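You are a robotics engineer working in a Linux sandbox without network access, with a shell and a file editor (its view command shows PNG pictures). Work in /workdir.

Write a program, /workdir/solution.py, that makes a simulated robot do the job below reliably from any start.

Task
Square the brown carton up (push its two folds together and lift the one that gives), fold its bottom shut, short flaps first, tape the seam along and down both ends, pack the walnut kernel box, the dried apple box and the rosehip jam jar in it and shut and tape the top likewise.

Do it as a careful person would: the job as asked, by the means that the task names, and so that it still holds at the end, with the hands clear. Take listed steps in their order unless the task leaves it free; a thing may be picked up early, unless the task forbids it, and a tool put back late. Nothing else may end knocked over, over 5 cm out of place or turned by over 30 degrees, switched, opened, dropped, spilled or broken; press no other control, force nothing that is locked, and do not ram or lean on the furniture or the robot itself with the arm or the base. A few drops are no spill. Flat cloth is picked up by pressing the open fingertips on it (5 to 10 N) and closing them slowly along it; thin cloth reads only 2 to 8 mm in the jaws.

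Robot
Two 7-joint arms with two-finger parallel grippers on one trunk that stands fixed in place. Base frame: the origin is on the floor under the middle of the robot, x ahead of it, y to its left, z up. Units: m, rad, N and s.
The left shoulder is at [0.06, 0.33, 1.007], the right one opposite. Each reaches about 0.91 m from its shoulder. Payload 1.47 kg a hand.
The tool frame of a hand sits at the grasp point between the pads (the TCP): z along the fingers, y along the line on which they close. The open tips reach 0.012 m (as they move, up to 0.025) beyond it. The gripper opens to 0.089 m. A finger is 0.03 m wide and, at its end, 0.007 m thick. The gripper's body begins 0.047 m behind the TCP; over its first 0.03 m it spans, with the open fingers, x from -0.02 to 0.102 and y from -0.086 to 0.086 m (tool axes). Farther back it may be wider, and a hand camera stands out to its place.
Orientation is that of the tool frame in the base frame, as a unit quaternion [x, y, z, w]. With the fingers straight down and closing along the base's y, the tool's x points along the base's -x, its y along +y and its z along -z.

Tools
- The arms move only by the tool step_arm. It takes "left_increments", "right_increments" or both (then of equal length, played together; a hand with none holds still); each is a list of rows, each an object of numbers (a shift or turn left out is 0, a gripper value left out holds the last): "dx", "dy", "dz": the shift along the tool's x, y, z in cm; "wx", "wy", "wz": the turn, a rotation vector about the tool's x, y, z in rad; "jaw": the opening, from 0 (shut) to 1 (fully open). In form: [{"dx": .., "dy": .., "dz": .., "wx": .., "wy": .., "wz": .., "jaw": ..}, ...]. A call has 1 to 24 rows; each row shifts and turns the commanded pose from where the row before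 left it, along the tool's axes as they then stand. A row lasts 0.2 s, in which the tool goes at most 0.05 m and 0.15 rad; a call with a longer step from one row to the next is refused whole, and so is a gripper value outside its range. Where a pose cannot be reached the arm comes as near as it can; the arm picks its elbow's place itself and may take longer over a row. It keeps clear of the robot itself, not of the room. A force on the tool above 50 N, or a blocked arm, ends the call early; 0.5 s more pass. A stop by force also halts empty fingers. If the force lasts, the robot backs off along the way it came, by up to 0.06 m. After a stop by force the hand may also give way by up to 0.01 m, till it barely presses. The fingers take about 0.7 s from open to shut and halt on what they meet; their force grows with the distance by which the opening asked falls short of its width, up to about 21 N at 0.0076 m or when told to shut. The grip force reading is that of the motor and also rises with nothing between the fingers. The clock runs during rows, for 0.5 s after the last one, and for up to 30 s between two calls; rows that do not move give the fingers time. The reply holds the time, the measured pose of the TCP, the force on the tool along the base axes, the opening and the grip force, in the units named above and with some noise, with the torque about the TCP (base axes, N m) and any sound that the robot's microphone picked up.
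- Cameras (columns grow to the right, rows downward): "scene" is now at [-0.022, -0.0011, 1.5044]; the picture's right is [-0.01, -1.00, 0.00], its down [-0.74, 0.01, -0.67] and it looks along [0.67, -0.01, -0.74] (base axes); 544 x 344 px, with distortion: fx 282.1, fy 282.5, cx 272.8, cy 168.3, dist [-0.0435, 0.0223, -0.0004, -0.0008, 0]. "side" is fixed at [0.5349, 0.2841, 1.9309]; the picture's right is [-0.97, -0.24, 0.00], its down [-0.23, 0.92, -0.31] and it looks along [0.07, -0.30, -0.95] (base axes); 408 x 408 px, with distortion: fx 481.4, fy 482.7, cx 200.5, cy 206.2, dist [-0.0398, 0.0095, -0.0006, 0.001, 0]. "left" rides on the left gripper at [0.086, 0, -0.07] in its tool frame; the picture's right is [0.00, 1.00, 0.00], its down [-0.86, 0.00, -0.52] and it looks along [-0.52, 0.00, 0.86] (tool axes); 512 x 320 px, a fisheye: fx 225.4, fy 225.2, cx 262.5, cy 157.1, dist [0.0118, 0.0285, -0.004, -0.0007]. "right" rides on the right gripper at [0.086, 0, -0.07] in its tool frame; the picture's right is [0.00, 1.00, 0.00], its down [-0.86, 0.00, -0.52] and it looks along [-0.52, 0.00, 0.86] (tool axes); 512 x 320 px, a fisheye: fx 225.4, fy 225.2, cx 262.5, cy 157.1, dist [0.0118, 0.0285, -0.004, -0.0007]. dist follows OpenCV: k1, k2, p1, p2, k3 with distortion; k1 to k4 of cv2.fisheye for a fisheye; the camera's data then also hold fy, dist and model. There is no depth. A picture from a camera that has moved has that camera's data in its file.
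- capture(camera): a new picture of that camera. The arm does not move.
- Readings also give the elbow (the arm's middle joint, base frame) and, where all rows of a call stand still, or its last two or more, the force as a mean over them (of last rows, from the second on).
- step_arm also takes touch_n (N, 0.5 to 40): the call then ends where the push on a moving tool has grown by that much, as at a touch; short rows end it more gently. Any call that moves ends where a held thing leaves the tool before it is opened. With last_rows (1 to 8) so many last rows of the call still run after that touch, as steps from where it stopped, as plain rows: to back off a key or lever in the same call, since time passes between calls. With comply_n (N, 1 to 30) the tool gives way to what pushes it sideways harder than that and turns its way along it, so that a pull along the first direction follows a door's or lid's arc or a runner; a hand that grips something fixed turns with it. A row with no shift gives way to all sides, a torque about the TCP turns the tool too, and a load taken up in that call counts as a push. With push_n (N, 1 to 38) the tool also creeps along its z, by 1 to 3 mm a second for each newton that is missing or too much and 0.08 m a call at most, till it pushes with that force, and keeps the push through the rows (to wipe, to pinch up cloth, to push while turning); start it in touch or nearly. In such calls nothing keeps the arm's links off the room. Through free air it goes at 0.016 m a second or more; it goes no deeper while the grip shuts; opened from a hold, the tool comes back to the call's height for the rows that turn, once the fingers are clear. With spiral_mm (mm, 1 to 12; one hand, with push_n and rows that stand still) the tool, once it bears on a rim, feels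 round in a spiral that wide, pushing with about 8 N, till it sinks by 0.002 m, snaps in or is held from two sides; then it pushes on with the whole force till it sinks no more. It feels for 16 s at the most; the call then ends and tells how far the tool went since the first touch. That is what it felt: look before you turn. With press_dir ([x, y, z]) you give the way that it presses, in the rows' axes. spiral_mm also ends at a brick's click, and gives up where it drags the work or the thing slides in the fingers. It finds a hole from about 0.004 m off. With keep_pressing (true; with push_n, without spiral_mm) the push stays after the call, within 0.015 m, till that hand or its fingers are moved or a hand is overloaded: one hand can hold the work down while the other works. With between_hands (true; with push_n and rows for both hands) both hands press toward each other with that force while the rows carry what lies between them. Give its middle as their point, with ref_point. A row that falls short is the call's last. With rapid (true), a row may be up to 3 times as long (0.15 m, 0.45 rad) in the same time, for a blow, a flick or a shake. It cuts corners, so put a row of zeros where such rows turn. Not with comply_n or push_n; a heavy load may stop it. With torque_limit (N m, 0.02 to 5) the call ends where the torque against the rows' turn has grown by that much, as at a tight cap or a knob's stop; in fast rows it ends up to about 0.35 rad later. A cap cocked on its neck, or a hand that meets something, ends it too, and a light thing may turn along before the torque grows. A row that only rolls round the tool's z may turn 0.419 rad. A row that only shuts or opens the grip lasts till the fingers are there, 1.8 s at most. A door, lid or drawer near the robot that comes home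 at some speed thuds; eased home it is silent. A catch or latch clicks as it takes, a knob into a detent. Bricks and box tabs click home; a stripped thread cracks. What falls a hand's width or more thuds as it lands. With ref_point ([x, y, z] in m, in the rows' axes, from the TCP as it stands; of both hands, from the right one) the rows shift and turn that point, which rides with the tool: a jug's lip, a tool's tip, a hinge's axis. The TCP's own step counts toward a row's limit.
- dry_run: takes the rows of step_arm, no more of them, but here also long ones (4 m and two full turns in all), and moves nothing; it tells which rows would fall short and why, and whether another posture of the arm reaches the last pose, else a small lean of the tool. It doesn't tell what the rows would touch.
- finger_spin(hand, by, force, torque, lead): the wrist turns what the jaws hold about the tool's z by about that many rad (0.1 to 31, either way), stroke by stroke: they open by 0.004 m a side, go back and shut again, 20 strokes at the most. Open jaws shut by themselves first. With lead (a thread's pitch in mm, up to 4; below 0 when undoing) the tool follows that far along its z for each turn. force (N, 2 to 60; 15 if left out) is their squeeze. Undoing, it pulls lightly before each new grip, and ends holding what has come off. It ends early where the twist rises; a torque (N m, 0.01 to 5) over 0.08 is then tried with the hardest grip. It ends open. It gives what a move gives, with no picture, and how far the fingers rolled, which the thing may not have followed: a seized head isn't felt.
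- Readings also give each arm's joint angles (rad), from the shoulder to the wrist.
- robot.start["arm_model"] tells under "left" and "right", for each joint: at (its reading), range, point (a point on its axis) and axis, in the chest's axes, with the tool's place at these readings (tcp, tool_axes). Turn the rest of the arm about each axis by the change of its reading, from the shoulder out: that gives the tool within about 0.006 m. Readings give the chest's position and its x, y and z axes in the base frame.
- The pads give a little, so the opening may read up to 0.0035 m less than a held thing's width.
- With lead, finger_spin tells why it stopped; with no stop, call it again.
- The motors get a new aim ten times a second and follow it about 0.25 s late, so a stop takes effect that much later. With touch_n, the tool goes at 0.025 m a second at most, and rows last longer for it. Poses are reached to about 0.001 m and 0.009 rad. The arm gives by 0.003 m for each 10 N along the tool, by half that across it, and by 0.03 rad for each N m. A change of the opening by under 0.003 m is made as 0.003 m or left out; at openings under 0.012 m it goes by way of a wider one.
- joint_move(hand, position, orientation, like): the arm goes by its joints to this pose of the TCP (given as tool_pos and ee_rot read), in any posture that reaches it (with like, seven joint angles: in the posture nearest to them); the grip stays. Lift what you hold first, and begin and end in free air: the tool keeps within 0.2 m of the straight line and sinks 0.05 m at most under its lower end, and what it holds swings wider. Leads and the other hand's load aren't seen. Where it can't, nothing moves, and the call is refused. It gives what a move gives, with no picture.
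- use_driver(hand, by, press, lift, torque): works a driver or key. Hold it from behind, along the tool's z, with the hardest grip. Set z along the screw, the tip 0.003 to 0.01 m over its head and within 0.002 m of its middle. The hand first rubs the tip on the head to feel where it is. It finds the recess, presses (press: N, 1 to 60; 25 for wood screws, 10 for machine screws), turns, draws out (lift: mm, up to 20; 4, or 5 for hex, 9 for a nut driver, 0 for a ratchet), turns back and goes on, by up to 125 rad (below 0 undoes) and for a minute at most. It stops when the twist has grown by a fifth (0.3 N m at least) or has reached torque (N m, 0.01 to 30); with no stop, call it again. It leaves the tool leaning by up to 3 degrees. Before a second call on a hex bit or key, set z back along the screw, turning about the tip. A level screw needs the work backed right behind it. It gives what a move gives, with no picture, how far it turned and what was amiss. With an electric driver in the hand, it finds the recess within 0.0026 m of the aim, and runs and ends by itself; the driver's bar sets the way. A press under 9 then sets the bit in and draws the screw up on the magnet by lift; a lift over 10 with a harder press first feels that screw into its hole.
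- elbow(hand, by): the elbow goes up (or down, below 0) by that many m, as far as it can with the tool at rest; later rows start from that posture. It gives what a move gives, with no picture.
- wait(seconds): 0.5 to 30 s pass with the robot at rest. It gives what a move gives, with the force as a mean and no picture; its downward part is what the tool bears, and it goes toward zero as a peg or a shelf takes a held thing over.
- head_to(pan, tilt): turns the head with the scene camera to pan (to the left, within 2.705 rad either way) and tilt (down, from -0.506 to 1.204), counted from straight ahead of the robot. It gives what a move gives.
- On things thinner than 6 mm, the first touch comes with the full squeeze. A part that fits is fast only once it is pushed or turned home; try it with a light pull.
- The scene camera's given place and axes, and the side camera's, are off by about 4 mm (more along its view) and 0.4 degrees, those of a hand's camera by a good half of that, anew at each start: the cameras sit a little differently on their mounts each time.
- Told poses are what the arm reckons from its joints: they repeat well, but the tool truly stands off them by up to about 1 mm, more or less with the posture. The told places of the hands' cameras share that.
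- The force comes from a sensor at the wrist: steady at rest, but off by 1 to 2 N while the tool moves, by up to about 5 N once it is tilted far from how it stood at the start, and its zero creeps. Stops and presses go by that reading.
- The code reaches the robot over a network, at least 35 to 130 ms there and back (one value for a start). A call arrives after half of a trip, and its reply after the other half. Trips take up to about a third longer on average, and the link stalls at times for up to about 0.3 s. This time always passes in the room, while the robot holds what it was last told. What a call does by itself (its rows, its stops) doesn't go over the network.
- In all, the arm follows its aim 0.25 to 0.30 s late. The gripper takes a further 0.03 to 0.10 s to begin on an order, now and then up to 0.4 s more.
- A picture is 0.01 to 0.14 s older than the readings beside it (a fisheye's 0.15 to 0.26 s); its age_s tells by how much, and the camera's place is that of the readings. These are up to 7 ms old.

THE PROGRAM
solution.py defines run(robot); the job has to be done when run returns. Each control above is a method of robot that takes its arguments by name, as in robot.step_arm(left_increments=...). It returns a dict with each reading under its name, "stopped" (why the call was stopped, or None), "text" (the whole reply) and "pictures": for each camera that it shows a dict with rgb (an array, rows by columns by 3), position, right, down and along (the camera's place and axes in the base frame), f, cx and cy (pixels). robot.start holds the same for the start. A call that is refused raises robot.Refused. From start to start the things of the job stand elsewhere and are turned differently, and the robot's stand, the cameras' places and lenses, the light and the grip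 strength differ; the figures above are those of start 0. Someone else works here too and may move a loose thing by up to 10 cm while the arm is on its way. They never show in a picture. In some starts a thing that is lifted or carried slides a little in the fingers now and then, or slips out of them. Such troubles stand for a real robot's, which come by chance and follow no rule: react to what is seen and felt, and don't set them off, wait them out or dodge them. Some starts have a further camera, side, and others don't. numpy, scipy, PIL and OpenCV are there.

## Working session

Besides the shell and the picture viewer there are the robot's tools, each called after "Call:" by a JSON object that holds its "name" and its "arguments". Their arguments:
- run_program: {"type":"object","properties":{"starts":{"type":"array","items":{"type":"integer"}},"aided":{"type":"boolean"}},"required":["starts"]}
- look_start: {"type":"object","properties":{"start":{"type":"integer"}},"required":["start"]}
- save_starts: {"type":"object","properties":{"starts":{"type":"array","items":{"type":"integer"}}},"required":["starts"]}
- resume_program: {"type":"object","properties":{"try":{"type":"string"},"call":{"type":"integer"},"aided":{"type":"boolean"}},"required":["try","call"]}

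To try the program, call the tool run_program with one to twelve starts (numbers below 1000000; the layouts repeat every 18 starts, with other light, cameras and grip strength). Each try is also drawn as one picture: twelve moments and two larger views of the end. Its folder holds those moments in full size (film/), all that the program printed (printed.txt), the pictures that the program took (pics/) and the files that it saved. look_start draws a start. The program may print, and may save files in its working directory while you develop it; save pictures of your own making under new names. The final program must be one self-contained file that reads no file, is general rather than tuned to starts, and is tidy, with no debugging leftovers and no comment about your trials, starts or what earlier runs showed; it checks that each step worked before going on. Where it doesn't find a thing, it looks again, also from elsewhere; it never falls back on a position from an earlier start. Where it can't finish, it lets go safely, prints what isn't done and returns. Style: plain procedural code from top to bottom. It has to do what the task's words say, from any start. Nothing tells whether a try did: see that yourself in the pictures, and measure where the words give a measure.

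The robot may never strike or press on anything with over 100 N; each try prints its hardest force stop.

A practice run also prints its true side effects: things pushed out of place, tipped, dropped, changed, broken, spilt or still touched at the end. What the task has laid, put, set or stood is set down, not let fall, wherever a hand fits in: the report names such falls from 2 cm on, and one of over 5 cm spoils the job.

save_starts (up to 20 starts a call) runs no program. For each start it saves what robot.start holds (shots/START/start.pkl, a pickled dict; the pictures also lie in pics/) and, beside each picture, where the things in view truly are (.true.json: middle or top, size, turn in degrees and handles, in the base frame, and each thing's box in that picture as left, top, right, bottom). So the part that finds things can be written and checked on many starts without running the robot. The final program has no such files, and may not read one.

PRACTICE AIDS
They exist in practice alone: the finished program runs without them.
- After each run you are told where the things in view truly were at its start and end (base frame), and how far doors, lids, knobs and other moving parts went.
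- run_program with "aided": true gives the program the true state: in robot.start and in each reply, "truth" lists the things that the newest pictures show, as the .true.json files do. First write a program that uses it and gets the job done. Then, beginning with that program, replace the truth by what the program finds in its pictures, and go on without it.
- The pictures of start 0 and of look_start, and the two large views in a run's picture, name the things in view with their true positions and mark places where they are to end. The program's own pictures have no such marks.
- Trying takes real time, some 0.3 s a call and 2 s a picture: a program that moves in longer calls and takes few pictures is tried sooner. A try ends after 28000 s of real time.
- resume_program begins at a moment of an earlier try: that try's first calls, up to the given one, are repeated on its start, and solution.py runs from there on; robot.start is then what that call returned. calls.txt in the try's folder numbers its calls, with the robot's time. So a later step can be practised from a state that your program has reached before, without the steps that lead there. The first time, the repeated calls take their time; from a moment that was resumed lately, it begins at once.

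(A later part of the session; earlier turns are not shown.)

Call:
{"name": "run_program", "arguments": {"starts": [125,126,127,128,129,130,131,132,133,134]}}

```text
start 125: the program ran to its end; ended at 905 s after 480 calls; force stops 0; side effects: none; picture: runs/135_start125/film.png
truly, at the start (base frame, m): walnut kernel box middle [0.704, 0.094, 0.769], turned 114.0 degrees; brown carton inside top [0.621, -0.154, 0.813], turned -84.0 degrees; dried apple box middle [0.791, 0.132, 0.767], turned 119.0 degrees; rosehip jam jar middle [0.62, 0.057, 0.781], turned 124.0 degrees; brown carton front bottom flap middle [0.58, -0.158, 0.742], turned to 0.0 degrees (shut 90.0, open 0.0); brown carton left bottom flap middle [0.581, -0.127, 0.748], turned to 0.0 degrees (shut 90.0, open 0.0); brown carton back bottom flap middle [0.593, -0.297, 0.751], turned to 0.0 degrees (shut 90.0, open 0.0); brown carton left wall middle [0.66, -0.12, 0.748], turned to 2.0 degrees (shut 90.0, open 0.0); brown carton back wall middle [0.677, -0.289, 0.751], turned to 178.0 degrees (shut 90.0, open 0.0)
truly, at the end (base frame, m): brown carton middle [0.648, -0.146, 0.79], turned -38.0 degrees; walnut kernel box middle [0.657, -0.259, 0.767], turned 54.0 degrees; brown carton inside top [0.604, -0.203, 0.748], turned -38.0 degrees; dried apple box middle [0.549, -0.16, 0.765], turned 54.0 degrees; rosehip jam jar middle [0.607, -0.206, 0.775], turned 68.0 degrees; brown carton right top flap middle [0.658, -0.246, 0.834], turned to 90.0 degrees (shut 90.0, open 0.0); brown carton back top flap middle [0.586, -0.234, 0.838], turned to 90.1 degrees (shut 90.0, open 0.0); brown carton front top flap middle [0.626, -0.174, 0.838], turned to 90.3 degrees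 (shut 90.0, open 0.0); brown carton right wall middle [0.686, -0.267, 0.79], turned to 87.7 degrees (shut 90.0, open 0.0); brown carton left top flap middle [0.554, -0.163, 0.834], turned to 90.0 degrees (shut 90.0, open 0.0); brown carton back wall middle [0.564, -0.263, 0.79], turned to 92.3 degrees (shut 90.0, open 0.0); brown carton left wall middle [0.525, -0.142, 0.79], turned to 87.7 degrees (shut 90.0, open 0.0); brown carton back bottom flap middle [0.586, -0.234, 0.742], turned to 90.0 degrees (shut 90.0, open 0.0); brown carton front bottom flap middle [0.626, -0.174, 0.742], turned to 90.0 degrees (shut 90.0, open 0.0); brown carton left bottom flap middle [0.554, -0.163, 0.745], turned to 89.7 degrees (shut 90.0, open 0.0); blue tape gun middle [0.7, -0.541, 0.769], turned 17.0 degrees
truly, parts that move: brown carton front bottom flap turns from 90 (shut) to 0 (open) degrees: 0 at the start, -1.4 to 90.3 on the way, 90 at the end; brown carton left bottom flap turns from 90 (shut) to 0 (open) degrees: 0 at the start, 0 to 119.3 on the way, 89.7 at the end; brown carton back bottom flap turns from 90 (shut) to 0 (open) degrees: 0 at the start, -1.5 to 90.3 on the way, 90 at the end; brown carton left wall turns from 90 (shut) to 0 (open) degrees: 2 at the start, 2 to 135 on the way, 87.7 at the end; brown carton back wall turns from 90 (shut) to 0 (open) degrees: 178 at the start, 45 to 178 on the way, 92.3 at the end; brown carton back top flap turns from 90 (shut) to 0 (open) degrees: 0 at the start, -107.8 to 90.4 on the way, 90.1 at the end; brown carton front top flap turns from 90 (shut) to 0 (open) degrees: 0 at the start, -0.3 to 90.3 on the way, 90.3 at the end; brown carton left top flap turns from 90 (shut) to 0 (open) degrees: 0 at the start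, -3.2 to 116.3 on the way, 90 at the end
The carton is packed and taped.

start 126: the program ran to its end; ended at 926 s after 482 calls; force stops 0; side effects: none; picture: runs/135_start126/film.png
truly, at the start (base frame, m): brown carton middle [0.674, -0.18, 0.742], turned -90.0 degrees; walnut kernel box middle [0.626, 0.177, 0.769], turned -15.0 degrees; brown carton inside top [0.632, -0.18, 0.813], turned -90.0 degrees; dried apple box middle [0.601, 0.085, 0.767], turned -10.0 degrees; rosehip jam jar middle [0.65, 0.266, 0.781], turned -5.0 degrees; brown carton back bottom flap middle [0.591, -0.32, 0.751], turned to 0.0 degrees (shut 90.0, open 0.0); brown carton front bottom flap middle [0.591, -0.18, 0.742], turned to 0.0 degrees (shut 90.0, open 0.0); brown carton left bottom flap middle [0.595, -0.15, 0.748], turned to 0.0 degrees (shut 90.0, open 0.0); brown carton back wall middle [0.674, -0.32, 0.751], turned to 178.0 degrees (shut 90.0, open 0.0); brown carton left wall middle [0.674, -0.15, 0.748], turned to 2.0 degrees (shut 90.0, open 0.0); brown carton back top flap middle [0.758, -0.32, 0.751], turned to 0.0 degrees (shut 90.0, open 0.0); brown carton front top flap middle [0.758, -0.18, 0.742], turned to 0.0 degrees (shut 90.0, open 0.0); brown carton left top flap middle [0.754, -0.15, 0.748], turned to 0.0 degrees (shut 90.0, open 0.0); blue tape gun middle [0.719, -0.51, 0.769], turned 0.0 degrees
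truly, at the end (base frame, m): brown carton middle [0.655, -0.144, 0.79], turned -37.0 degrees; walnut kernel box middle [0.672, -0.249, 0.767], turned -125.0 degrees; brown carton inside top [0.612, -0.202, 0.748], turned -37.0 degrees; dried apple box middle [0.556, -0.163, 0.765], turned -127.0 degrees; rosehip jam jar middle [0.618, -0.205, 0.777], turned -172.0 degrees; brown carton right top flap middle [0.666, -0.244, 0.834], turned to 90.0 degrees (shut 90.0, open 0.0); brown carton back top flap middle [0.595, -0.234, 0.838], turned to 90.2 degrees (shut 90.0, open 0.0); brown carton front top flap middle [0.634, -0.173, 0.838], turned to 90.3 degrees (shut 90.0, open 0.0); brown carton right wall middle [0.696, -0.265, 0.79], turned to 87.7 degrees (shut 90.0, open 0.0); brown carton left top flap middle [0.562, -0.162, 0.834], turned to 90.0 degrees (shut 90.0, open 0.0); brown carton back wall middle [0.573, -0.262, 0.79], turned to 92.3 degrees (shut 90.0, open 0.0); brown carton left wall middle [0.533, -0.142, 0.79], turned to 87.7 degrees (shut 90.0, open 0.0); brown carton back bottom flap middle [0.595, -0.234, 0.742], turned to 90.0 degrees (shut 90.0, open 0.0); brown carton front bottom flap middle [0.634, -0.173, 0.742], turned to 90.0 degrees (shut 90.0, open 0.0); brown carton left bottom flap middle [0.562, -0.162, 0.745], turned to 89.7 degrees (shut 90.0, open 0.0); blue tape gun middle [0.715, -0.504, 0.769], turned -2.0 degrees
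truly, parts that move: brown carton back bottom flap turns from 90 (shut) to 0 (open) degrees: 0 at the start, -1.5 to 90.3 on the way, 90 at the end; brown carton front bottom flap turns from 90 (shut) to 0 (open) degrees: 0 at the start, -1.5 to 90.3 on the way, 90 at the end; brown carton left bottom flap turns from 90 (shut) to 0 (open) degrees: 0 at the start, 0 to 119.6 on the way, 89.7 at the end; brown carton back wall turns from 90 (shut) to 0 (open) degrees: 178 at the start, 45 to 178 on the way, 92.3 at the end; brown carton left wall turns from 90 (shut) to 0 (open) degrees: 2 at the start, 2 to 135 on the way, 87.7 at the end; brown carton back top flap turns from 90 (shut) to 0 (open) degrees: 0 at the start, -107.6 to 90.3 on the way, 90.2 at the end; brown carton front top flap turns from 90 (shut) to 0 (open) degrees: 0 at the start, -0.5 to 90.3 on the way, 90.3 at the end; brown carton left top flap turns from 90 (shut) to 0 (open) degrees: 0 at the start, -1 to 116.3 on the way, 90 at the end
The carton is packed and taped.

start 127: the program ran to its end; ended at 926 s after 480 calls; force stops 0; side effects: none; picture: runs/135_start127/film.png
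truly, at the start (base frame, m): brown carton middle [0.655, -0.252, 0.742], turned -67.0 degrees; walnut kernel box middle [0.689, 0.058, 0.769], turned 137.0 degrees; brown carton inside top [0.616, -0.268, 0.813], turned -67.0 degrees; dried apple box middle [0.754, 0.128, 0.767], turned 142.0 degrees; rosehip jam jar middle [0.626, -0.009, 0.781], turned 147.0 degrees; brown carton left bottom flap middle [0.569, -0.255, 0.748], turned to 0.0 degrees (shut 90.0, open 0.0); brown carton front bottom flap middle [0.577, -0.284, 0.742], turned to 0.0 degrees (shut 90.0, open 0.0); brown carton back bottom flap middle [0.632, -0.413, 0.751], turned to 0.0 degrees (shut 90.0, open 0.0); brown carton left wall middle [0.643, -0.224, 0.748], turned to 2.0 degrees (shut 90.0, open 0.0); brown carton back wall middle [0.709, -0.381, 0.751], turned to 178.0 degrees (shut 90.0, open 0.0); brown carton left top flap middle [0.717, -0.193, 0.748], turned to 0.0 degrees (shut 90.0, open 0.0); brown carton front top flap middle [0.732, -0.219, 0.742], turned to 0.0 degrees (shut 90.0, open 0.0)
truly, at the end (base frame, m): brown carton middle [0.648, -0.142, 0.79], turned -38.0 degrees; walnut kernel box middle [0.665, -0.244, 0.767], turned 54.0 degrees; brown carton inside top [0.604, -0.198, 0.748], turned -38.0 degrees; dried apple box middle [0.549, -0.162, 0.765], turned 52.0 degrees; rosehip jam jar middle [0.613, -0.204, 0.777], turned -176.0 degrees; brown carton right top flap middle [0.657, -0.242, 0.834], turned to 90.0 degrees (shut 90.0, open 0.0); brown carton back top flap middle [0.586, -0.23, 0.838], turned to 90.0 degrees (shut 90.0, open 0.0); brown carton front top flap middle [0.626, -0.17, 0.838], turned to 90.3 degrees (shut 90.0, open 0.0); brown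 carton right wall middle [0.686, -0.262, 0.79], turned to 87.8 degrees (shut 90.0, open 0.0); brown carton left top flap middle [0.554, -0.159, 0.834], turned to 90.0 degrees (shut 90.0, open 0.0); brown carton back wall middle [0.564, -0.258, 0.79], turned to 92.2 degrees (shut 90.0, open 0.0); brown carton left wall middle [0.525, -0.138, 0.79], turned to 87.8 degrees (shut 90.0, open 0.0); brown carton back bottom flap middle [0.586, -0.23, 0.742], turned to 90.0 degrees (shut 90.0, open 0.0); brown carton front bottom flap middle [0.626, -0.17, 0.742], turned to 90.0 degrees (shut 90.0, open 0.0); brown carton left bottom flap middle [0.554, -0.159, 0.745], turned to 89.7 degrees (shut 90.0, open 0.0); carton leaflet middle [1.018, -0.232, 0.873], turned -84.0 degrees
truly, parts that move: brown carton left bottom flap turns from 90 (shut) to 0 (open) degrees: 0 at the start, 0 to 119.5 on the way, 89.7 at the end; brown carton front bottom flap turns from 90 (shut) to 0 (open) degrees: 0 at the start, -1.4 to 90.3 on the way, 90 at the end; brown carton back bottom flap turns from 90 (shut) to 0 (open) degrees: 0 at the start, -1.7 to 90.4 on the way, 90 at the end; brown carton left wall turns from 90 (shut) to 0 (open) degrees: 2 at the start, 2 to 135 on the way, 87.8 at the end; brown carton back wall turns from 90 (shut) to 0 (open) degrees: 178 at the start, 45 to 178 on the way, 92.2 at the end; brown carton left top flap turns from 90 (shut) to 0 (open) degrees: 0 at the start, -1.3 to 114.4 on the way, 90 at the end; brown carton front top flap turns from 90 (shut) to 0 (open) degrees: 0 at the start, -0.7 to 90.3 on the way, 90.3 at the end; brown carton back top flap turns from 90 (shut) to 0 (open) degrees: 0 at the start, -108.1 to 90.3 on the way, 90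 at the end
The carton is packed and taped.

start 128: the program ran to its end; ended at 1006 s after 541 calls; force stops 0; side effects: none; picture: runs/135_start128/film.png
truly, at the start (base frame, m): walnut kernel box middle [0.598, 0.237, 0.769], turned 0.0 degrees; brown carton inside top [0.632, -0.13, 0.813], turned -90.0 degrees; dried apple box middle [0.598, 0.142, 0.767], turned 5.0 degrees; rosehip jam jar middle [0.598, 0.329, 0.781], turned 10.0 degrees; brown carton back bottom flap middle [0.591, -0.27, 0.751], turned to 0.0 degrees (shut 90.0, open 0.0); produce board middle [0.598, 0.234, 0.744], turned 0.0 degrees; brown carton front bottom flap middle [0.591, -0.13, 0.742], turned to 0.0 degrees (shut 90.0, open 0.0); brown carton left bottom flap middle [0.595, -0.1, 0.748], turned to 0.0 degrees (shut 90.0, open 0.0); brown carton right bottom flap middle [0.595, -0.3, 0.744], turned to -0.0 degrees (shut 90.0, open 0.0); brown carton back wall middle [0.674, -0.27, 0.751], turned to 178.0 degrees (shut 90.0, open 0.0); brown carton left wall middle [0.674, -0.1, 0.748], turned to 2.0 degrees (shut 90.0, open 0.0); brown carton back top flap middle [0.758, -0.27, 0.751], turned to 0.0 degrees (shut 90.0, open 0.0); brown carton left top flap middle [0.754, -0.1, 0.748], turned to 0.0 degrees (shut 90.0, open 0.0); brown carton front top flap middle [0.758, -0.13, 0.742], turned to 0.0 degrees (shut 90.0, open 0.0)
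truly, at the end (base frame, m): brown carton middle [0.651, -0.141, 0.79], turned -37.0 degrees; walnut kernel box middle [0.666, -0.248, 0.767], turned -125.0 degrees; brown carton inside top [0.607, -0.198, 0.748], turned -37.0 degrees; dried apple box middle [0.547, -0.164, 0.765], turned -124.0 degrees; rosehip jam jar middle [0.612, -0.198, 0.776], turned -160.0 degrees; brown carton right top flap middle [0.661, -0.241, 0.834], turned to 90.0 degrees (shut 90.0, open 0.0); brown carton back top flap middle [0.59, -0.23, 0.838], turned to 90.2 degrees (shut 90.0, open 0.0); brown carton front top flap middle [0.629, -0.169, 0.838], turned to 90.3 degrees (shut 90.0, open 0.0); brown carton right wall middle [0.691, -0.261, 0.79], turned to 87.7 degrees (shut 90.0, open 0.0); brown carton left top flap middle [0.557, -0.159, 0.834], turned to 90.0 degrees (shut 90.0, open 0.0); brown carton back wall middle [0.568, -0.259, 0.79], turned to 92.3 degrees (shut 90.0, open 0.0); brown carton left wall middle [0.528, -0.139, 0.79], turned to 87.7 degrees (shut 90.0, open 0.0); brown carton back bottom flap middle [0.59, -0.23, 0.742], turned to 89.9 degrees (shut 90.0, open 0.0); brown carton front bottom flap middle [0.629, -0.169, 0.742], turned to 89.9 degrees (shut 90.0, open 0.0); blue tape gun middle [0.721, -0.465, 0.769], turned -2.0 degrees; brown carton left bottom flap middle [0.557, -0.159, 0.746], turned to 89.7 degrees (shut 90.0, open 0.0)
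truly, parts that move: brown carton back bottom flap turns from 90 (shut) to 0 (open) degrees: 0 at the start, -1.6 to 90.3 on the way, 89.9 at the end; brown carton front bottom flap turns from 90 (shut) to 0 (open) degrees: 0 at the start, -1.5 to 90.3 on the way, 89.9 at the end; brown carton left bottom flap turns from 90 (shut) to 0 (open) degrees: 0 at the start, 0 to 119.6 on the way, 89.7 at the end; brown carton right bottom flap turns from 90 (shut) to 0 (open) degrees: -0 at the start, -0 to 106.2 on the way, 89.6 at the end; brown carton back wall turns from 90 (shut) to 0 (open) degrees: 178 at the start, 45 to 178 on the way, 92.3 at the end; brown carton left wall turns from 90 (shut) to 0 (open) degrees: 2 at the start, 2 to 135 on the way, 87.7 at the end; brown carton back top flap turns from 90 (shut) to 0 (open) degrees: 0 at the start, -108 to 90.4 on the way, 90.2 at the end; brown carton left top flap turns from 90 (shut) to 0 (open) degrees: 0 at the start, -4.7 to 119.1 on the way, 90 at the end
Trying again, because a short flap was not felt.
Trying again, because the carton is no longer where it was.
Trying again, because the walnut kernel box is no longer where it was.
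Trying again, because the dried apple box is no longer where it was.
The carton is packed and taped.

start 129: the program ran to its end; ended at 950 s after 530 calls; force stops 0; side effects: none; picture: runs/135_start129/film.png
truly, at the start (base frame, m): brown carton middle [0.642, -0.224, 0.742], turned -78.0 degrees; walnut kernel box middle [0.756, 0.144, 0.769], turned -5.0 degrees; brown carton inside top [0.601, -0.232, 0.813], turned -78.0 degrees; dried apple box middle [0.747, 0.049, 0.767], turned 0.0 degrees; rosehip jam jar middle [0.764, 0.236, 0.781], turned 5.0 degrees; brown carton left bottom flap middle [0.558, -0.21, 0.748], turned to 0.0 degrees (shut 90.0, open 0.0); produce board middle [0.755, 0.141, 0.744], turned -5.0 degrees; brown carton front bottom flap middle [0.56, -0.241, 0.742], turned to 0.0 degrees (shut 90.0, open 0.0); brown carton back bottom flap middle [0.588, -0.378, 0.751], turned to 0.0 degrees (shut 90.0, open 0.0); brown carton left wall middle [0.636, -0.194, 0.748], turned to 2.0 degrees (shut 90.0, open 0.0); brown carton back wall middle [0.67, -0.361, 0.751], turned to 178.0 degrees (shut 90.0, open 0.0)
truly, at the end (base frame, m): brown carton middle [0.656, -0.149, 0.79], turned -38.0 degrees; walnut kernel box middle [0.668, -0.258, 0.767], turned -126.0 degrees; brown carton inside top [0.612, -0.205, 0.748], turned -38.0 degrees; dried apple box middle [0.556, -0.167, 0.765], turned -127.0 degrees; rosehip jam jar middle [0.611, -0.22, 0.777], turned 108.0 degrees; brown carton right top flap middle [0.665, -0.249, 0.834], turned to 90.0 degrees (shut 90.0, open 0.0); brown carton back top flap middle [0.594, -0.237, 0.838], turned to 90.1 degrees (shut 90.0, open 0.0); brown carton front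 top flap middle [0.634, -0.177, 0.838], turned to 90.3 degrees (shut 90.0, open 0.0); brown carton right wall middle [0.694, -0.27, 0.79], turned to 87.7 degrees (shut 90.0, open 0.0); brown carton left top flap middle [0.562, -0.165, 0.834], turned to 90.0 degrees (shut 90.0, open 0.0); brown carton back wall middle [0.572, -0.265, 0.79], turned to 92.3 degrees (shut 90.0, open 0.0); brown carton left wall middle [0.533, -0.145, 0.79], turned to 87.7 degrees (shut 90.0, open 0.0); brown carton back bottom flap middle [0.594, -0.237, 0.742], turned to 89.9 degrees (shut 90.0, open 0.0); brown carton front bottom flap middle [0.634, -0.177, 0.742], turned to 89.9 degrees (shut 90.0, open 0.0); brown carton left bottom flap middle [0.562, -0.165, 0.745], turned to 89.7 degrees (shut 90.0, open 0.0); blue tape gun middle [0.723, -0.538, 0.769], turned 17.0 degrees
truly, parts that move: brown carton left bottom flap turns from 90 (shut) to 0 (open) degrees: 0 at the start, 0 to 118.7 on the way, 89.7 at the end; brown carton front bottom flap turns from 90 (shut) to 0 (open) degrees: 0 at the start, -1.5 to 90.3 on the way, 89.9 at the end; brown carton back bottom flap turns from 90 (shut) to 0 (open) degrees: 0 at the start, -1.5 to 90.3 on the way, 89.9 at the end; brown carton left wall turns from 90 (shut) to 0 (open) degrees: 2 at the start, 2 to 135 on the way, 87.7 at the end; brown carton back wall turns from 90 (shut) to 0 (open) degrees: 178 at the start, 45 to 178 on the way, 92.3 at the end; brown carton back top flap turns from 90 (shut) to 0 (open) degrees: 0 at the start, -107.6 to 90.3 on the way, 90.1 at the end; brown carton front top flap turns from 90 (shut) to 0 (open) degrees: 0 at the start, -0.3 to 90.3 on the way, 90.3 at the end; brown carton left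 top flap turns from 90 (shut) to 0 (open) degrees: 0 at the start, -1.2 to 116.1 on the way, 90 at the end
Trying again, because the rosehip jam jar is no longer where it was.
Trying again, because the rosehip jam jar slipped from the fingers.
The carton is packed and taped.

start 130: the program ran to its end; ended at 873 s after 477 calls; force stops 0; side effects: none; picture: runs/135_start130/film.png
truly, at the start (base frame, m): brown carton middle [0.643, -0.194, 0.742], turned -84.0 degrees; walnut kernel box middle [0.707, 0.196, 0.769], turned 2.0 degrees; brown carton inside top [0.601, -0.198, 0.813], turned -84.0 degrees; dried apple box middle [0.71, 0.101, 0.767], turned 7.0 degrees; rosehip jam jar middle [0.704, 0.288, 0.781], turned 12.0 degrees; brown carton left bottom flap middle [0.56, -0.172, 0.748], turned to 0.0 degrees (shut 90.0, open 0.0); brown carton front bottom flap middle [0.56, -0.203, 0.742], turned to 0.0 degrees (shut 90.0, open 0.0); brown carton left wall middle [0.64, -0.164, 0.748], turned to 2.0 degrees (shut 90.0, open 0.0); brown carton back bottom flap middle [0.574, -0.342, 0.751], turned to 0.0 degrees (shut 90.0, open 0.0); brown carton back wall middle [0.657, -0.333, 0.751], turned to 178.0 degrees (shut 90.0, open 0.0); brown carton left top flap middle [0.719, -0.156, 0.748], turned to 0.0 degrees (shut 90.0, open 0.0); brown carton front top flap middle [0.726, -0.185, 0.742], turned to 0.0 degrees (shut 90.0, open 0.0); produce board middle [0.707, 0.193, 0.744], turned 2.0 degrees; brown carton back top flap middle [0.741, -0.325, 0.751], turned to 0.0 degrees (shut 90.0, open 0.0)
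truly, at the end (base frame, m): brown carton middle [0.658, -0.149, 0.79], turned -37.0 degrees; walnut kernel box middle [0.667, -0.265, 0.767], turned -125.0 degrees; brown carton inside top [0.615, -0.206, 0.748], turned -37.0 degrees; dried apple box middle [0.555, -0.172, 0.765], turned -126.0 degrees; rosehip jam jar middle [0.618, -0.213, 0.777], turned 22.0 degrees; brown carton right top flap middle [0.669, -0.249, 0.834], turned to 90.0 degrees (shut 90.0, open 0.0); brown carton back top flap middle [0.597, -0.239, 0.838], turned to 90.2 degrees (shut 90.0, open 0.0); brown carton front top flap middle [0.636, -0.178, 0.838], turned to 90.3 degrees (shut 90.0, open 0.0); brown carton right wall middle [0.698, -0.269, 0.79], turned to 87.7 degrees (shut 90.0, open 0.0); brown carton left top flap middle [0.565, -0.167, 0.834], turned to 90.0 degrees (shut 90.0, open 0.0); brown carton back wall middle [0.576, -0.267, 0.79], turned to 92.3 degrees (shut 90.0, open 0.0); brown carton left wall middle [0.535, -0.147, 0.79], turned to 87.7 degrees (shut 90.0, open 0.0); brown carton back bottom flap middle [0.597, -0.239, 0.742], turned to 90.0 degrees (shut 90.0, open 0.0); brown carton front bottom flap middle [0.636, -0.178, 0.742], turned to 90.0 degrees (shut 90.0, open 0.0); brown carton left bottom flap middle [0.565, -0.167, 0.745], turned to 89.7 degrees (shut 90.0, open 0.0); blue tape gun middle [0.724, -0.518, 0.769], turned 2.0 degrees
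truly, parts that move: brown carton left bottom flap turns from 90 (shut) to 0 (open) degrees: 0 at the start, 0 to 119.6 on the way, 89.7 at the end; brown carton front bottom flap turns from 90 (shut) to 0 (open) degrees: 0 at the start, -1.5 to 90.3 on the way, 90 at the end; brown carton left wall turns from 90 (shut) to 0 (open) degrees: 2 at the start, 2 to 135 on the way, 87.7 at the end; brown carton back bottom flap turns from 90 (shut) to 0 (open) degrees: 0 at the start, -1.6 to 90.3 on the way, 90 at the end; brown carton back wall turns from 90 (shut) to 0 (open) degrees: 178 at the start, 45 to 178 on the way, 92.3 at the end; brown carton left top flap turns from 90 (shut) to 0 (open) degrees: 0 at the start, -0.8 to 117.7 on the way, 90 at the end; brown carton front top flap turns from 90 (shut) to 0 (open) degrees: 0 at the start, -0.3 to 90.3 on the way, 90.3 at the end; brown carton back top flap turns from 90 (shut) to 0 (open) degrees: 0 at the start, -107.6 to 90.3 on the way, 90.2 at the end
The carton is packed and taped.

start 131: the program ran to its end; ended at 907 s after 491 calls; force stops 0; side effects: none; picture: runs/135_start131/film.png
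truly, at the start (base frame, m): brown carton middle [0.674, -0.13, 0.742], turned -90.0 degrees; walnut kernel box middle [0.732, 0.186, 0.769], turned -136.0 degrees; brown carton inside top [0.632, -0.13, 0.813], turned -90.0 degrees; dried apple box middle [0.666, 0.253, 0.767], turned -130.0 degrees; rosehip jam jar middle [0.797, 0.12, 0.781], turned -126.0 degrees; brown carton front bottom flap middle [0.591, -0.13, 0.742], turned to 0.0 degrees (shut 90.0, open 0.0); brown carton left bottom flap middle [0.595, -0.1, 0.748], turned to 0.0 degrees (shut 90.0, open 0.0); brown carton back bottom flap middle [0.591, -0.27, 0.751], turned to 0.0 degrees (shut 90.0, open 0.0); brown carton right bottom flap middle [0.595, -0.3, 0.744], turned to -0.0 degrees (shut 90.0, open 0.0); brown carton left wall middle [0.674, -0.1, 0.748], turned to 2.0 degrees (shut 90.0, open 0.0); brown carton back wall middle [0.674, -0.27, 0.751], turned to 178.0 degrees (shut 90.0, open 0.0); brown carton left top flap middle [0.754, -0.1, 0.748], turned to 0.0 degrees (shut 90.0, open 0.0); brown carton front top flap middle [0.758, -0.13, 0.742], turned to 0.0 degrees (shut 90.0, open 0.0); brown carton back top flap middle [0.758, -0.27, 0.751], turned to 0.0 degrees (shut 90.0, open 0.0)
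truly, at the end (base frame, m): brown carton middle [0.649, -0.141, 0.79], turned -37.0 degrees; walnut kernel box middle [0.667, -0.243, 0.767], turned 55.0 degrees; brown carton inside top [0.605, -0.199, 0.748], turned -37.0 degrees; dried apple box middle [0.55, -0.165, 0.765], turned 54.0 degrees; rosehip jam jar middle [0.616, -0.215, 0.778], turned 3.0 degrees; brown carton right top flap middle [0.66, -0.241, 0.834], turned to 89.9 degrees (shut 90.0, open 0.0); brown carton back top flap middle [0.588, -0.231, 0.838], turned to 90.2 degrees (shut 90.0, open 0.0); brown carton front top flap middle [0.627, -0.17, 0.838], turned to 90.3 degrees (shut 90.0, open 0.0); brown carton right wall middle [0.689, -0.262, 0.79], turned to 87.8 degrees (shut 90.0, open 0.0); brown carton left top flap middle [0.555, -0.159, 0.834], turned to 89.9 degrees (shut 90.0, open 0.0); brown carton back wall middle [0.566, -0.259, 0.79], turned to 92.2 degrees (shut 90.0, open 0.0); brown carton left wall middle [0.526, -0.139, 0.79], turned to 87.8 degrees (shut 90.0, open 0.0); brown carton back bottom flap middle [0.588, -0.231, 0.742], turned to 90.0 degrees (shut 90.0, open 0.0); brown carton front bottom flap middle [0.627, -0.17, 0.742], turned to 90.0 degrees (shut 90.0, open 0.0); blue tape gun middle [0.72, -0.459, 0.769], turned -1.0 degrees; brown carton left bottom flap middle [0.555, -0.159, 0.745], turned to 89.7 degrees (shut 90.0, open 0.0)
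truly, parts that move: brown carton front bottom flap turns from 90 (shut) to 0 (open) degrees: 0 at the start, -1.4 to 90.4 on the way, 90 at the end; brown carton left bottom flap turns from 90 (shut) to 0 (open) degrees: 0 at the start, 0 to 119.8 on the way, 89.7 at the end; brown carton back bottom flap turns from 90 (shut) to 0 (open) degrees: 0 at the start, -1.6 to 90.3 on the way, 90 at the end; brown carton right bottom flap turns from 90 (shut) to 0 (open) degrees: -0 at the start, -0 to 106.6 on the way, 89.6 at the end; brown carton left wall turns from 90 (shut) to 0 (open) degrees: 2 at the start, 2 to 135 on the way, 87.8 at the end; brown carton back wall turns from 90 (shut) to 0 (open) degrees: 178 at the start, 45 to 178 on the way, 92.2 at the end; brown carton left top flap turns from 90 (shut) to 0 (open) degrees: 0 at the start, 0 to 117.4 on the way, 89.9 at the end; brown carton front top flap turns from 90 (shut) to 0 (open) degrees: 0 at the start, -0.1 to 90.3 on the way, 90.3 at the end
The carton is packed and taped.

start 132: the program ran to its end; ended at 905 s after 487 calls; force stops 0; side effects: none; picture: runs/135_start132/film.png
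truly, at the start (base frame, m): brown carton middle [0.668, -0.169, 0.742], turned -85.0 degrees; walnut kernel box middle [0.72, 0.138, 0.769], turned 174.0 degrees; brown carton inside top [0.626, -0.172, 0.813], turned -85.0 degrees; dried apple box middle [0.73, 0.233, 0.767], turned 180.0 degrees; rosehip jam jar middle [0.71, 0.047, 0.781], turned -176.0 degrees; brown carton front bottom flap middle [0.584, -0.175, 0.742], turned to 0.0 degrees (shut 90.0, open 0.0); brown carton left bottom flap middle [0.586, -0.145, 0.748], turned to 0.0 degrees (shut 90.0, open 0.0); brown carton back bottom flap middle [0.596, -0.315, 0.751], turned to 0.0 degrees (shut 90.0, open 0.0); brown carton left wall middle [0.666, -0.139, 0.748], turned to 2.0 degrees (shut 90.0, open 0.0); brown carton back wall middle [0.679, -0.308, 0.751], turned to 178.0 degrees (shut 90.0, open 0.0)
truly, at the end (base frame, m): brown carton middle [0.648, -0.14, 0.79], turned -37.0 degrees; walnut kernel box middle [0.666, -0.243, 0.767], turned 55.0 degrees; brown carton inside top [0.605, -0.197, 0.748], turned -37.0 degrees; dried apple box middle [0.545, -0.16, 0.765], turned 55.0 degrees; rosehip jam jar middle [0.608, -0.204, 0.777], turned -48.0 degrees; brown carton right top flap middle [0.659, -0.239, 0.834], turned to 90.0 degrees (shut 90.0, open 0.0); brown carton back top flap middle [0.587, -0.229, 0.838], turned to 90.1 degrees (shut 90.0, open 0.0); brown carton front top flap middle [0.626, -0.168, 0.838], turned to 90.3 degrees (shut 90.0, open 0.0); brown carton right wall middle [0.688, -0.26, 0.79], turned to 88.0 degrees (shut 90.0, open 0.0); brown carton left top flap middle [0.554, -0.158, 0.834], turned to 90.0 degrees (shut 90.0, open 0.0); brown carton back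 wall middle [0.566, -0.258, 0.79], turned to 92.0 degrees (shut 90.0, open 0.0); brown carton left wall middle [0.525, -0.138, 0.79], turned to 88.0 degrees (shut 90.0, open 0.0); brown carton back bottom flap middle [0.587, -0.229, 0.742], turned to 90.0 degrees (shut 90.0, open 0.0); brown carton front bottom flap middle [0.626, -0.168, 0.742], turned to 90.0 degrees (shut 90.0, open 0.0); brown carton left bottom flap middle [0.554, -0.158, 0.745], turned to 89.7 degrees (shut 90.0, open 0.0); blue tape gun middle [0.697, -0.503, 0.769], turned 3.0 degrees
truly, parts that move: brown carton front bottom flap turns from 90 (shut) to 0 (open) degrees: 0 at the start, -1.5 to 90.3 on the way, 90 at the end; brown carton left bottom flap turns from 90 (shut) to 0 (open) degrees: 0 at the start, 0 to 118.6 on the way, 89.7 at the end; brown carton back bottom flap turns from 90 (shut) to 0 (open) degrees: 0 at the start, -1.6 to 90.4 on the way, 90 at the end; brown carton left wall turns from 90 (shut) to 0 (open) degrees: 2 at the start, 2 to 135 on the way, 88 at the end; brown carton back wall turns from 90 (shut) to 0 (open) degrees: 178 at the start, 45 to 178 on the way, 92 at the end; brown carton back top flap turns from 90 (shut) to 0 (open) degrees: 0 at the start, -108 to 90.3 on the way, 90.1 at the end; brown carton front top flap turns from 90 (shut) to 0 (open) degrees: 0 at the start, -0.7 to 90.3 on the way, 90.3 at the end; brown carton left top flap turns from 90 (shut) to 0 (open) degrees: 0 at the start, -2.4 to 116.5 on the way, 90 at the end
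The carton is packed and taped.

start 133: the program ran to its end; ended at 990 s after 527 calls; force stops 0; side effects: none; picture: runs/135_start133/film.png
truly, at the start (base frame, m): brown carton middle [0.662, -0.178, 0.742], turned -85.0 degrees; walnut kernel box middle [0.816, 0.161, 0.769], turned 102.0 degrees; brown carton inside top [0.62, -0.181, 0.813], turned -85.0 degrees; dried apple box middle [0.909, 0.181, 0.767], turned 108.0 degrees; rosehip jam jar middle [0.726, 0.142, 0.781], turned 112.0 degrees; brown carton back bottom flap middle [0.591, -0.324, 0.751], turned to 0.0 degrees (shut 90.0, open 0.0); brown carton front bottom flap middle [0.579, -0.185, 0.742], turned to 0.0 degrees (shut 90.0, open 0.0); brown carton left bottom flap middle [0.58, -0.155, 0.748], turned to 0.0 degrees (shut 90.0, open 0.0); brown carton back wall middle [0.675, -0.317, 0.751], turned to 178.0 degrees (shut 90.0, open 0.0); brown carton left wall middle [0.66, -0.148, 0.748], turned to 2.0 degrees (shut 90.0, open 0.0); brown carton back top flap middle [0.758, -0.31, 0.751], turned to 0.0 degrees (shut 90.0, open 0.0); brown carton front top flap middle [0.746, -0.17, 0.742], turned to 0.0 degrees (shut 90.0, open 0.0); brown carton left top flap middle [0.739, -0.141, 0.748], turned to 0.0 degrees (shut 90.0, open 0.0); blue tape gun middle [0.69, -0.544, 0.769], turned -4.0 degrees
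truly, at the end (base frame, m): brown carton middle [0.65, -0.148, 0.79], turned -38.0 degrees; walnut kernel box middle [0.664, -0.253, 0.767], turned 54.0 degrees; brown carton inside top [0.605, -0.204, 0.748], turned -38.0 degrees; dried apple box middle [0.549, -0.164, 0.765], turned 54.0 degrees; rosehip jam jar middle [0.606, -0.204, 0.776], turned 130.0 degrees; brown carton right top flap middle [0.659, -0.248, 0.834], turned to 90.0 degrees (shut 90.0, open 0.0); brown carton back top flap middle [0.587, -0.236, 0.838], turned to 90.1 degrees (shut 90.0, open 0.0); brown carton front top flap middle [0.628, -0.176, 0.838], turned to 90.3 degrees (shut 90.0, open 0.0); brown carton right wall middle [0.688, -0.269, 0.79], turned to 87.7 degrees (shut 90.0, open 0.0); brown carton left top flap middle [0.556, -0.164, 0.834], turned to 90.0 degrees (shut 90.0, open 0.0); brown carton back wall middle [0.565, -0.264, 0.79], turned to 92.3 degrees (shut 90.0, open 0.0); brown carton left wall middle [0.527, -0.143, 0.79], turned to 87.7 degrees (shut 90.0, open 0.0); brown carton back bottom flap middle [0.587, -0.236, 0.742], turned to 89.9 degrees (shut 90.0, open 0.0); brown carton front bottom flap middle [0.628, -0.176, 0.742], turned to 89.9 degrees (shut 90.0, open 0.0); brown carton left bottom flap middle [0.556, -0.164, 0.746], turned to 89.7 degrees (shut 90.0, open 0.0); blue tape gun middle [0.687, -0.539, 0.769], turned -6.0 degrees
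truly, parts that move: brown carton back bottom flap turns from 90 (shut) to 0 (open) degrees: 0 at the start, -1.6 to 90.3 on the way, 89.9 at the end; brown carton front bottom flap turns from 90 (shut) to 0 (open) degrees: 0 at the start, -1.4 to 90.3 on the way, 89.9 at the end; brown carton left bottom flap turns from 90 (shut) to 0 (open) degrees: 0 at the start, 0 to 119.5 on the way, 89.7 at the end; brown carton back wall turns from 90 (shut) to 0 (open) degrees: 178 at the start, 45 to 178 on the way, 92.3 at the end; brown carton left wall turns from 90 (shut) to 0 (open) degrees: 2 at the start, 2 to 135 on the way, 87.7 at the end; brown carton back top flap turns from 90 (shut) to 0 (open) degrees: 0 at the start, -107.5 to 90.3 on the way, 90.1 at the end; brown carton front top flap turns from 90 (shut) to 0 (open) degrees: 0 at the start, -0.5 to 90.3 on the way, 90.3 at the end; brown carton left top flap turns from 90 (shut) to 0 (open) degrees: 0 at the start, -5 to 118.1 on the way, 90 at the end
The carton is packed and taped.

start 134: the program ran to its end; ended at 920 s after 489 calls; force stops 0; side effects: none; picture: runs/135_start134/film.png
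truly, at the start (base frame, m): brown carton middle [0.632, -0.267, 0.742], turned -62.0 degrees; walnut kernel box middle [0.71, 0.066, 0.769], turned 35.0 degrees; brown carton inside top [0.594, -0.286, 0.813], turned -62.0 degrees; dried apple box middle [0.765, -0.012, 0.767], turned 40.0 degrees; rosehip jam jar middle [0.658, 0.142, 0.781], turned 45.0 degrees; brown carton left bottom flap middle [0.547, -0.277, 0.748], turned to 0.0 degrees (shut 90.0, open 0.0); brown carton front bottom flap middle [0.557, -0.306, 0.742], turned to 0.0 degrees (shut 90.0, open 0.0); produce board middle [0.712, 0.064, 0.744], turned 35.0 degrees; brown carton left wall middle [0.618, -0.24, 0.748], turned to 2.0 degrees (shut 90.0, open 0.0); brown carton back bottom flap middle [0.622, -0.43, 0.751], turned to 0.0 degrees (shut 90.0, open 0.0)
truly, at the end (base frame, m): brown carton middle [0.648, -0.141, 0.79], turned -38.0 degrees; walnut kernel box middle [0.663, -0.244, 0.767], turned 54.0 degrees; brown carton inside top [0.603, -0.197, 0.748], turned -38.0 degrees; dried apple box middle [0.548, -0.165, 0.765], turned 53.0 degrees; rosehip jam jar middle [0.613, -0.206, 0.777], turned 66.0 degrees; brown carton right top flap middle [0.656, -0.241, 0.834], turned to 90.0 degrees (shut 90.0, open 0.0); brown carton back top flap middle [0.585, -0.229, 0.838], turned to 90.1 degrees (shut 90.0, open 0.0); brown carton front top flap middle [0.626, -0.169, 0.838], turned to 90.3 degrees (shut 90.0, open 0.0); brown carton right wall middle [0.685, -0.262, 0.79], turned to 87.7 degrees (shut 90.0, open 0.0); brown carton left top flap middle [0.554, -0.157, 0.834], turned to 90.0 degrees (shut 90.0, open 0.0); brown carton back wall middle [0.563, -0.257, 0.79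], turned to 92.3 degrees (shut 90.0, open 0.0); brown carton left wall middle [0.525, -0.136, 0.79], turned to 87.7 degrees (shut 90.0, open 0.0); brown carton back bottom flap middle [0.585, -0.229, 0.742], turned to 90.0 degrees (shut 90.0, open 0.0); brown carton front bottom flap middle [0.626, -0.169, 0.742], turned to 90.0 degrees (shut 90.0, open 0.0); brown carton left bottom flap middle [0.554, -0.157, 0.745], turned to 89.7 degrees (shut 90.0, open 0.0); carton leaflet middle [1.066, -0.272, 0.873], turned -93.0 degrees
truly, parts that move: brown carton left bottom flap turns from 90 (shut) to 0 (open) degrees: 0 at the start, 0 to 117.8 on the way, 89.7 at the end; brown carton front bottom flap turns from 90 (shut) to 0 (open) degrees: 0 at the start, -1.4 to 90.3 on the way, 90 at the end; brown carton left wall turns from 90 (shut) to 0 (open) degrees: 2 at the start, 2 to 135 on the way, 87.7 at the end; brown carton back bottom flap turns from 90 (shut) to 0 (open) degrees: 0 at the start, -1.6 to 90.3 on the way, 90 at the end; brown carton back wall turns from 90 (shut) to 0 (open) degrees: 178 at the start, 45 to 178 on the way, 92.3 at the end; brown carton back top flap turns from 90 (shut) to 0 (open) degrees: 0 at the start, -108.1 to 90.3 on the way, 90.1 at the end; brown carton front top flap turns from 90 (shut) to 0 (open) degrees: 0 at the start, -0.9 to 90.3 on the way, 90.3 at the end; brown carton left top flap turns from 90 (shut) to 0 (open) degrees: 0 at the start, 0 to 117.7 on the way, 90 at the end
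The carton is packed and taped.
```

```bash
cd /workdir && cat tmp/ends2.py | head -60; python3 tmp/ends2.py 135
```

```text
import sys,cv2,glob,os,json,numpy as np
sys.path.insert(0,'/workdir/tmp')
rows=[]
for d in sorted(glob.glob('/workdir/runs/%s_start*'%sys.argv[1]),key=lambda d:int(d.split('start')[-1])):
    names=sorted(os.path.basename(p)[:-4] for p in glob.glob(d+'/pics/*.png')); got={}
    for a,b in zip(names,names[1:]):
        if a.endswith('left') and b.endswith('right') and int(b[:3])==int(a[:3])+1:
            L,R=[json.load(open('%s/pics/%s.json'%(d,n))) for n in (a,b)]
            if abs(L['along'][2]+0.722)<0.015 and abs(L['right'][2])<0.02 and abs(np.linalg.norm(np.subtract(L['position'],R['position']))-0.42)<0.06 and R['position'][2]-L['position'][2]<0.03: got[L['position'][2]>1.03]=(a,b)
    ims=[]
    for k in (True,False):
        for n in got.get(k,(None,None)):
            if n is None: ims.append(np.zeros((160,160,3),np.uint8)); continue
            im=cv2.imread('%s/pics/%s.png'%(d,n))[30:300,130:400]; im=cv2.resize(im,(160,160),interpolation=cv2.INTER_AREA)
            ims.append(np.clip(im*min(2.0,110/np.median(im)),0,255).astype(np.uint8))
    cv2.putText(ims[0],d.split('start')[-1],(3,16),0,0.55,(0,255,255),1)
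    rows.append(np.hstack(ims))
if len(rows)%2: rows.append(0*rows[0])
cv2.imwrite('/workdir/tmp/a.png',np.vstack([np.hstack(rows[i:i+2]) for i in range(0,len(rows),2)]))
```

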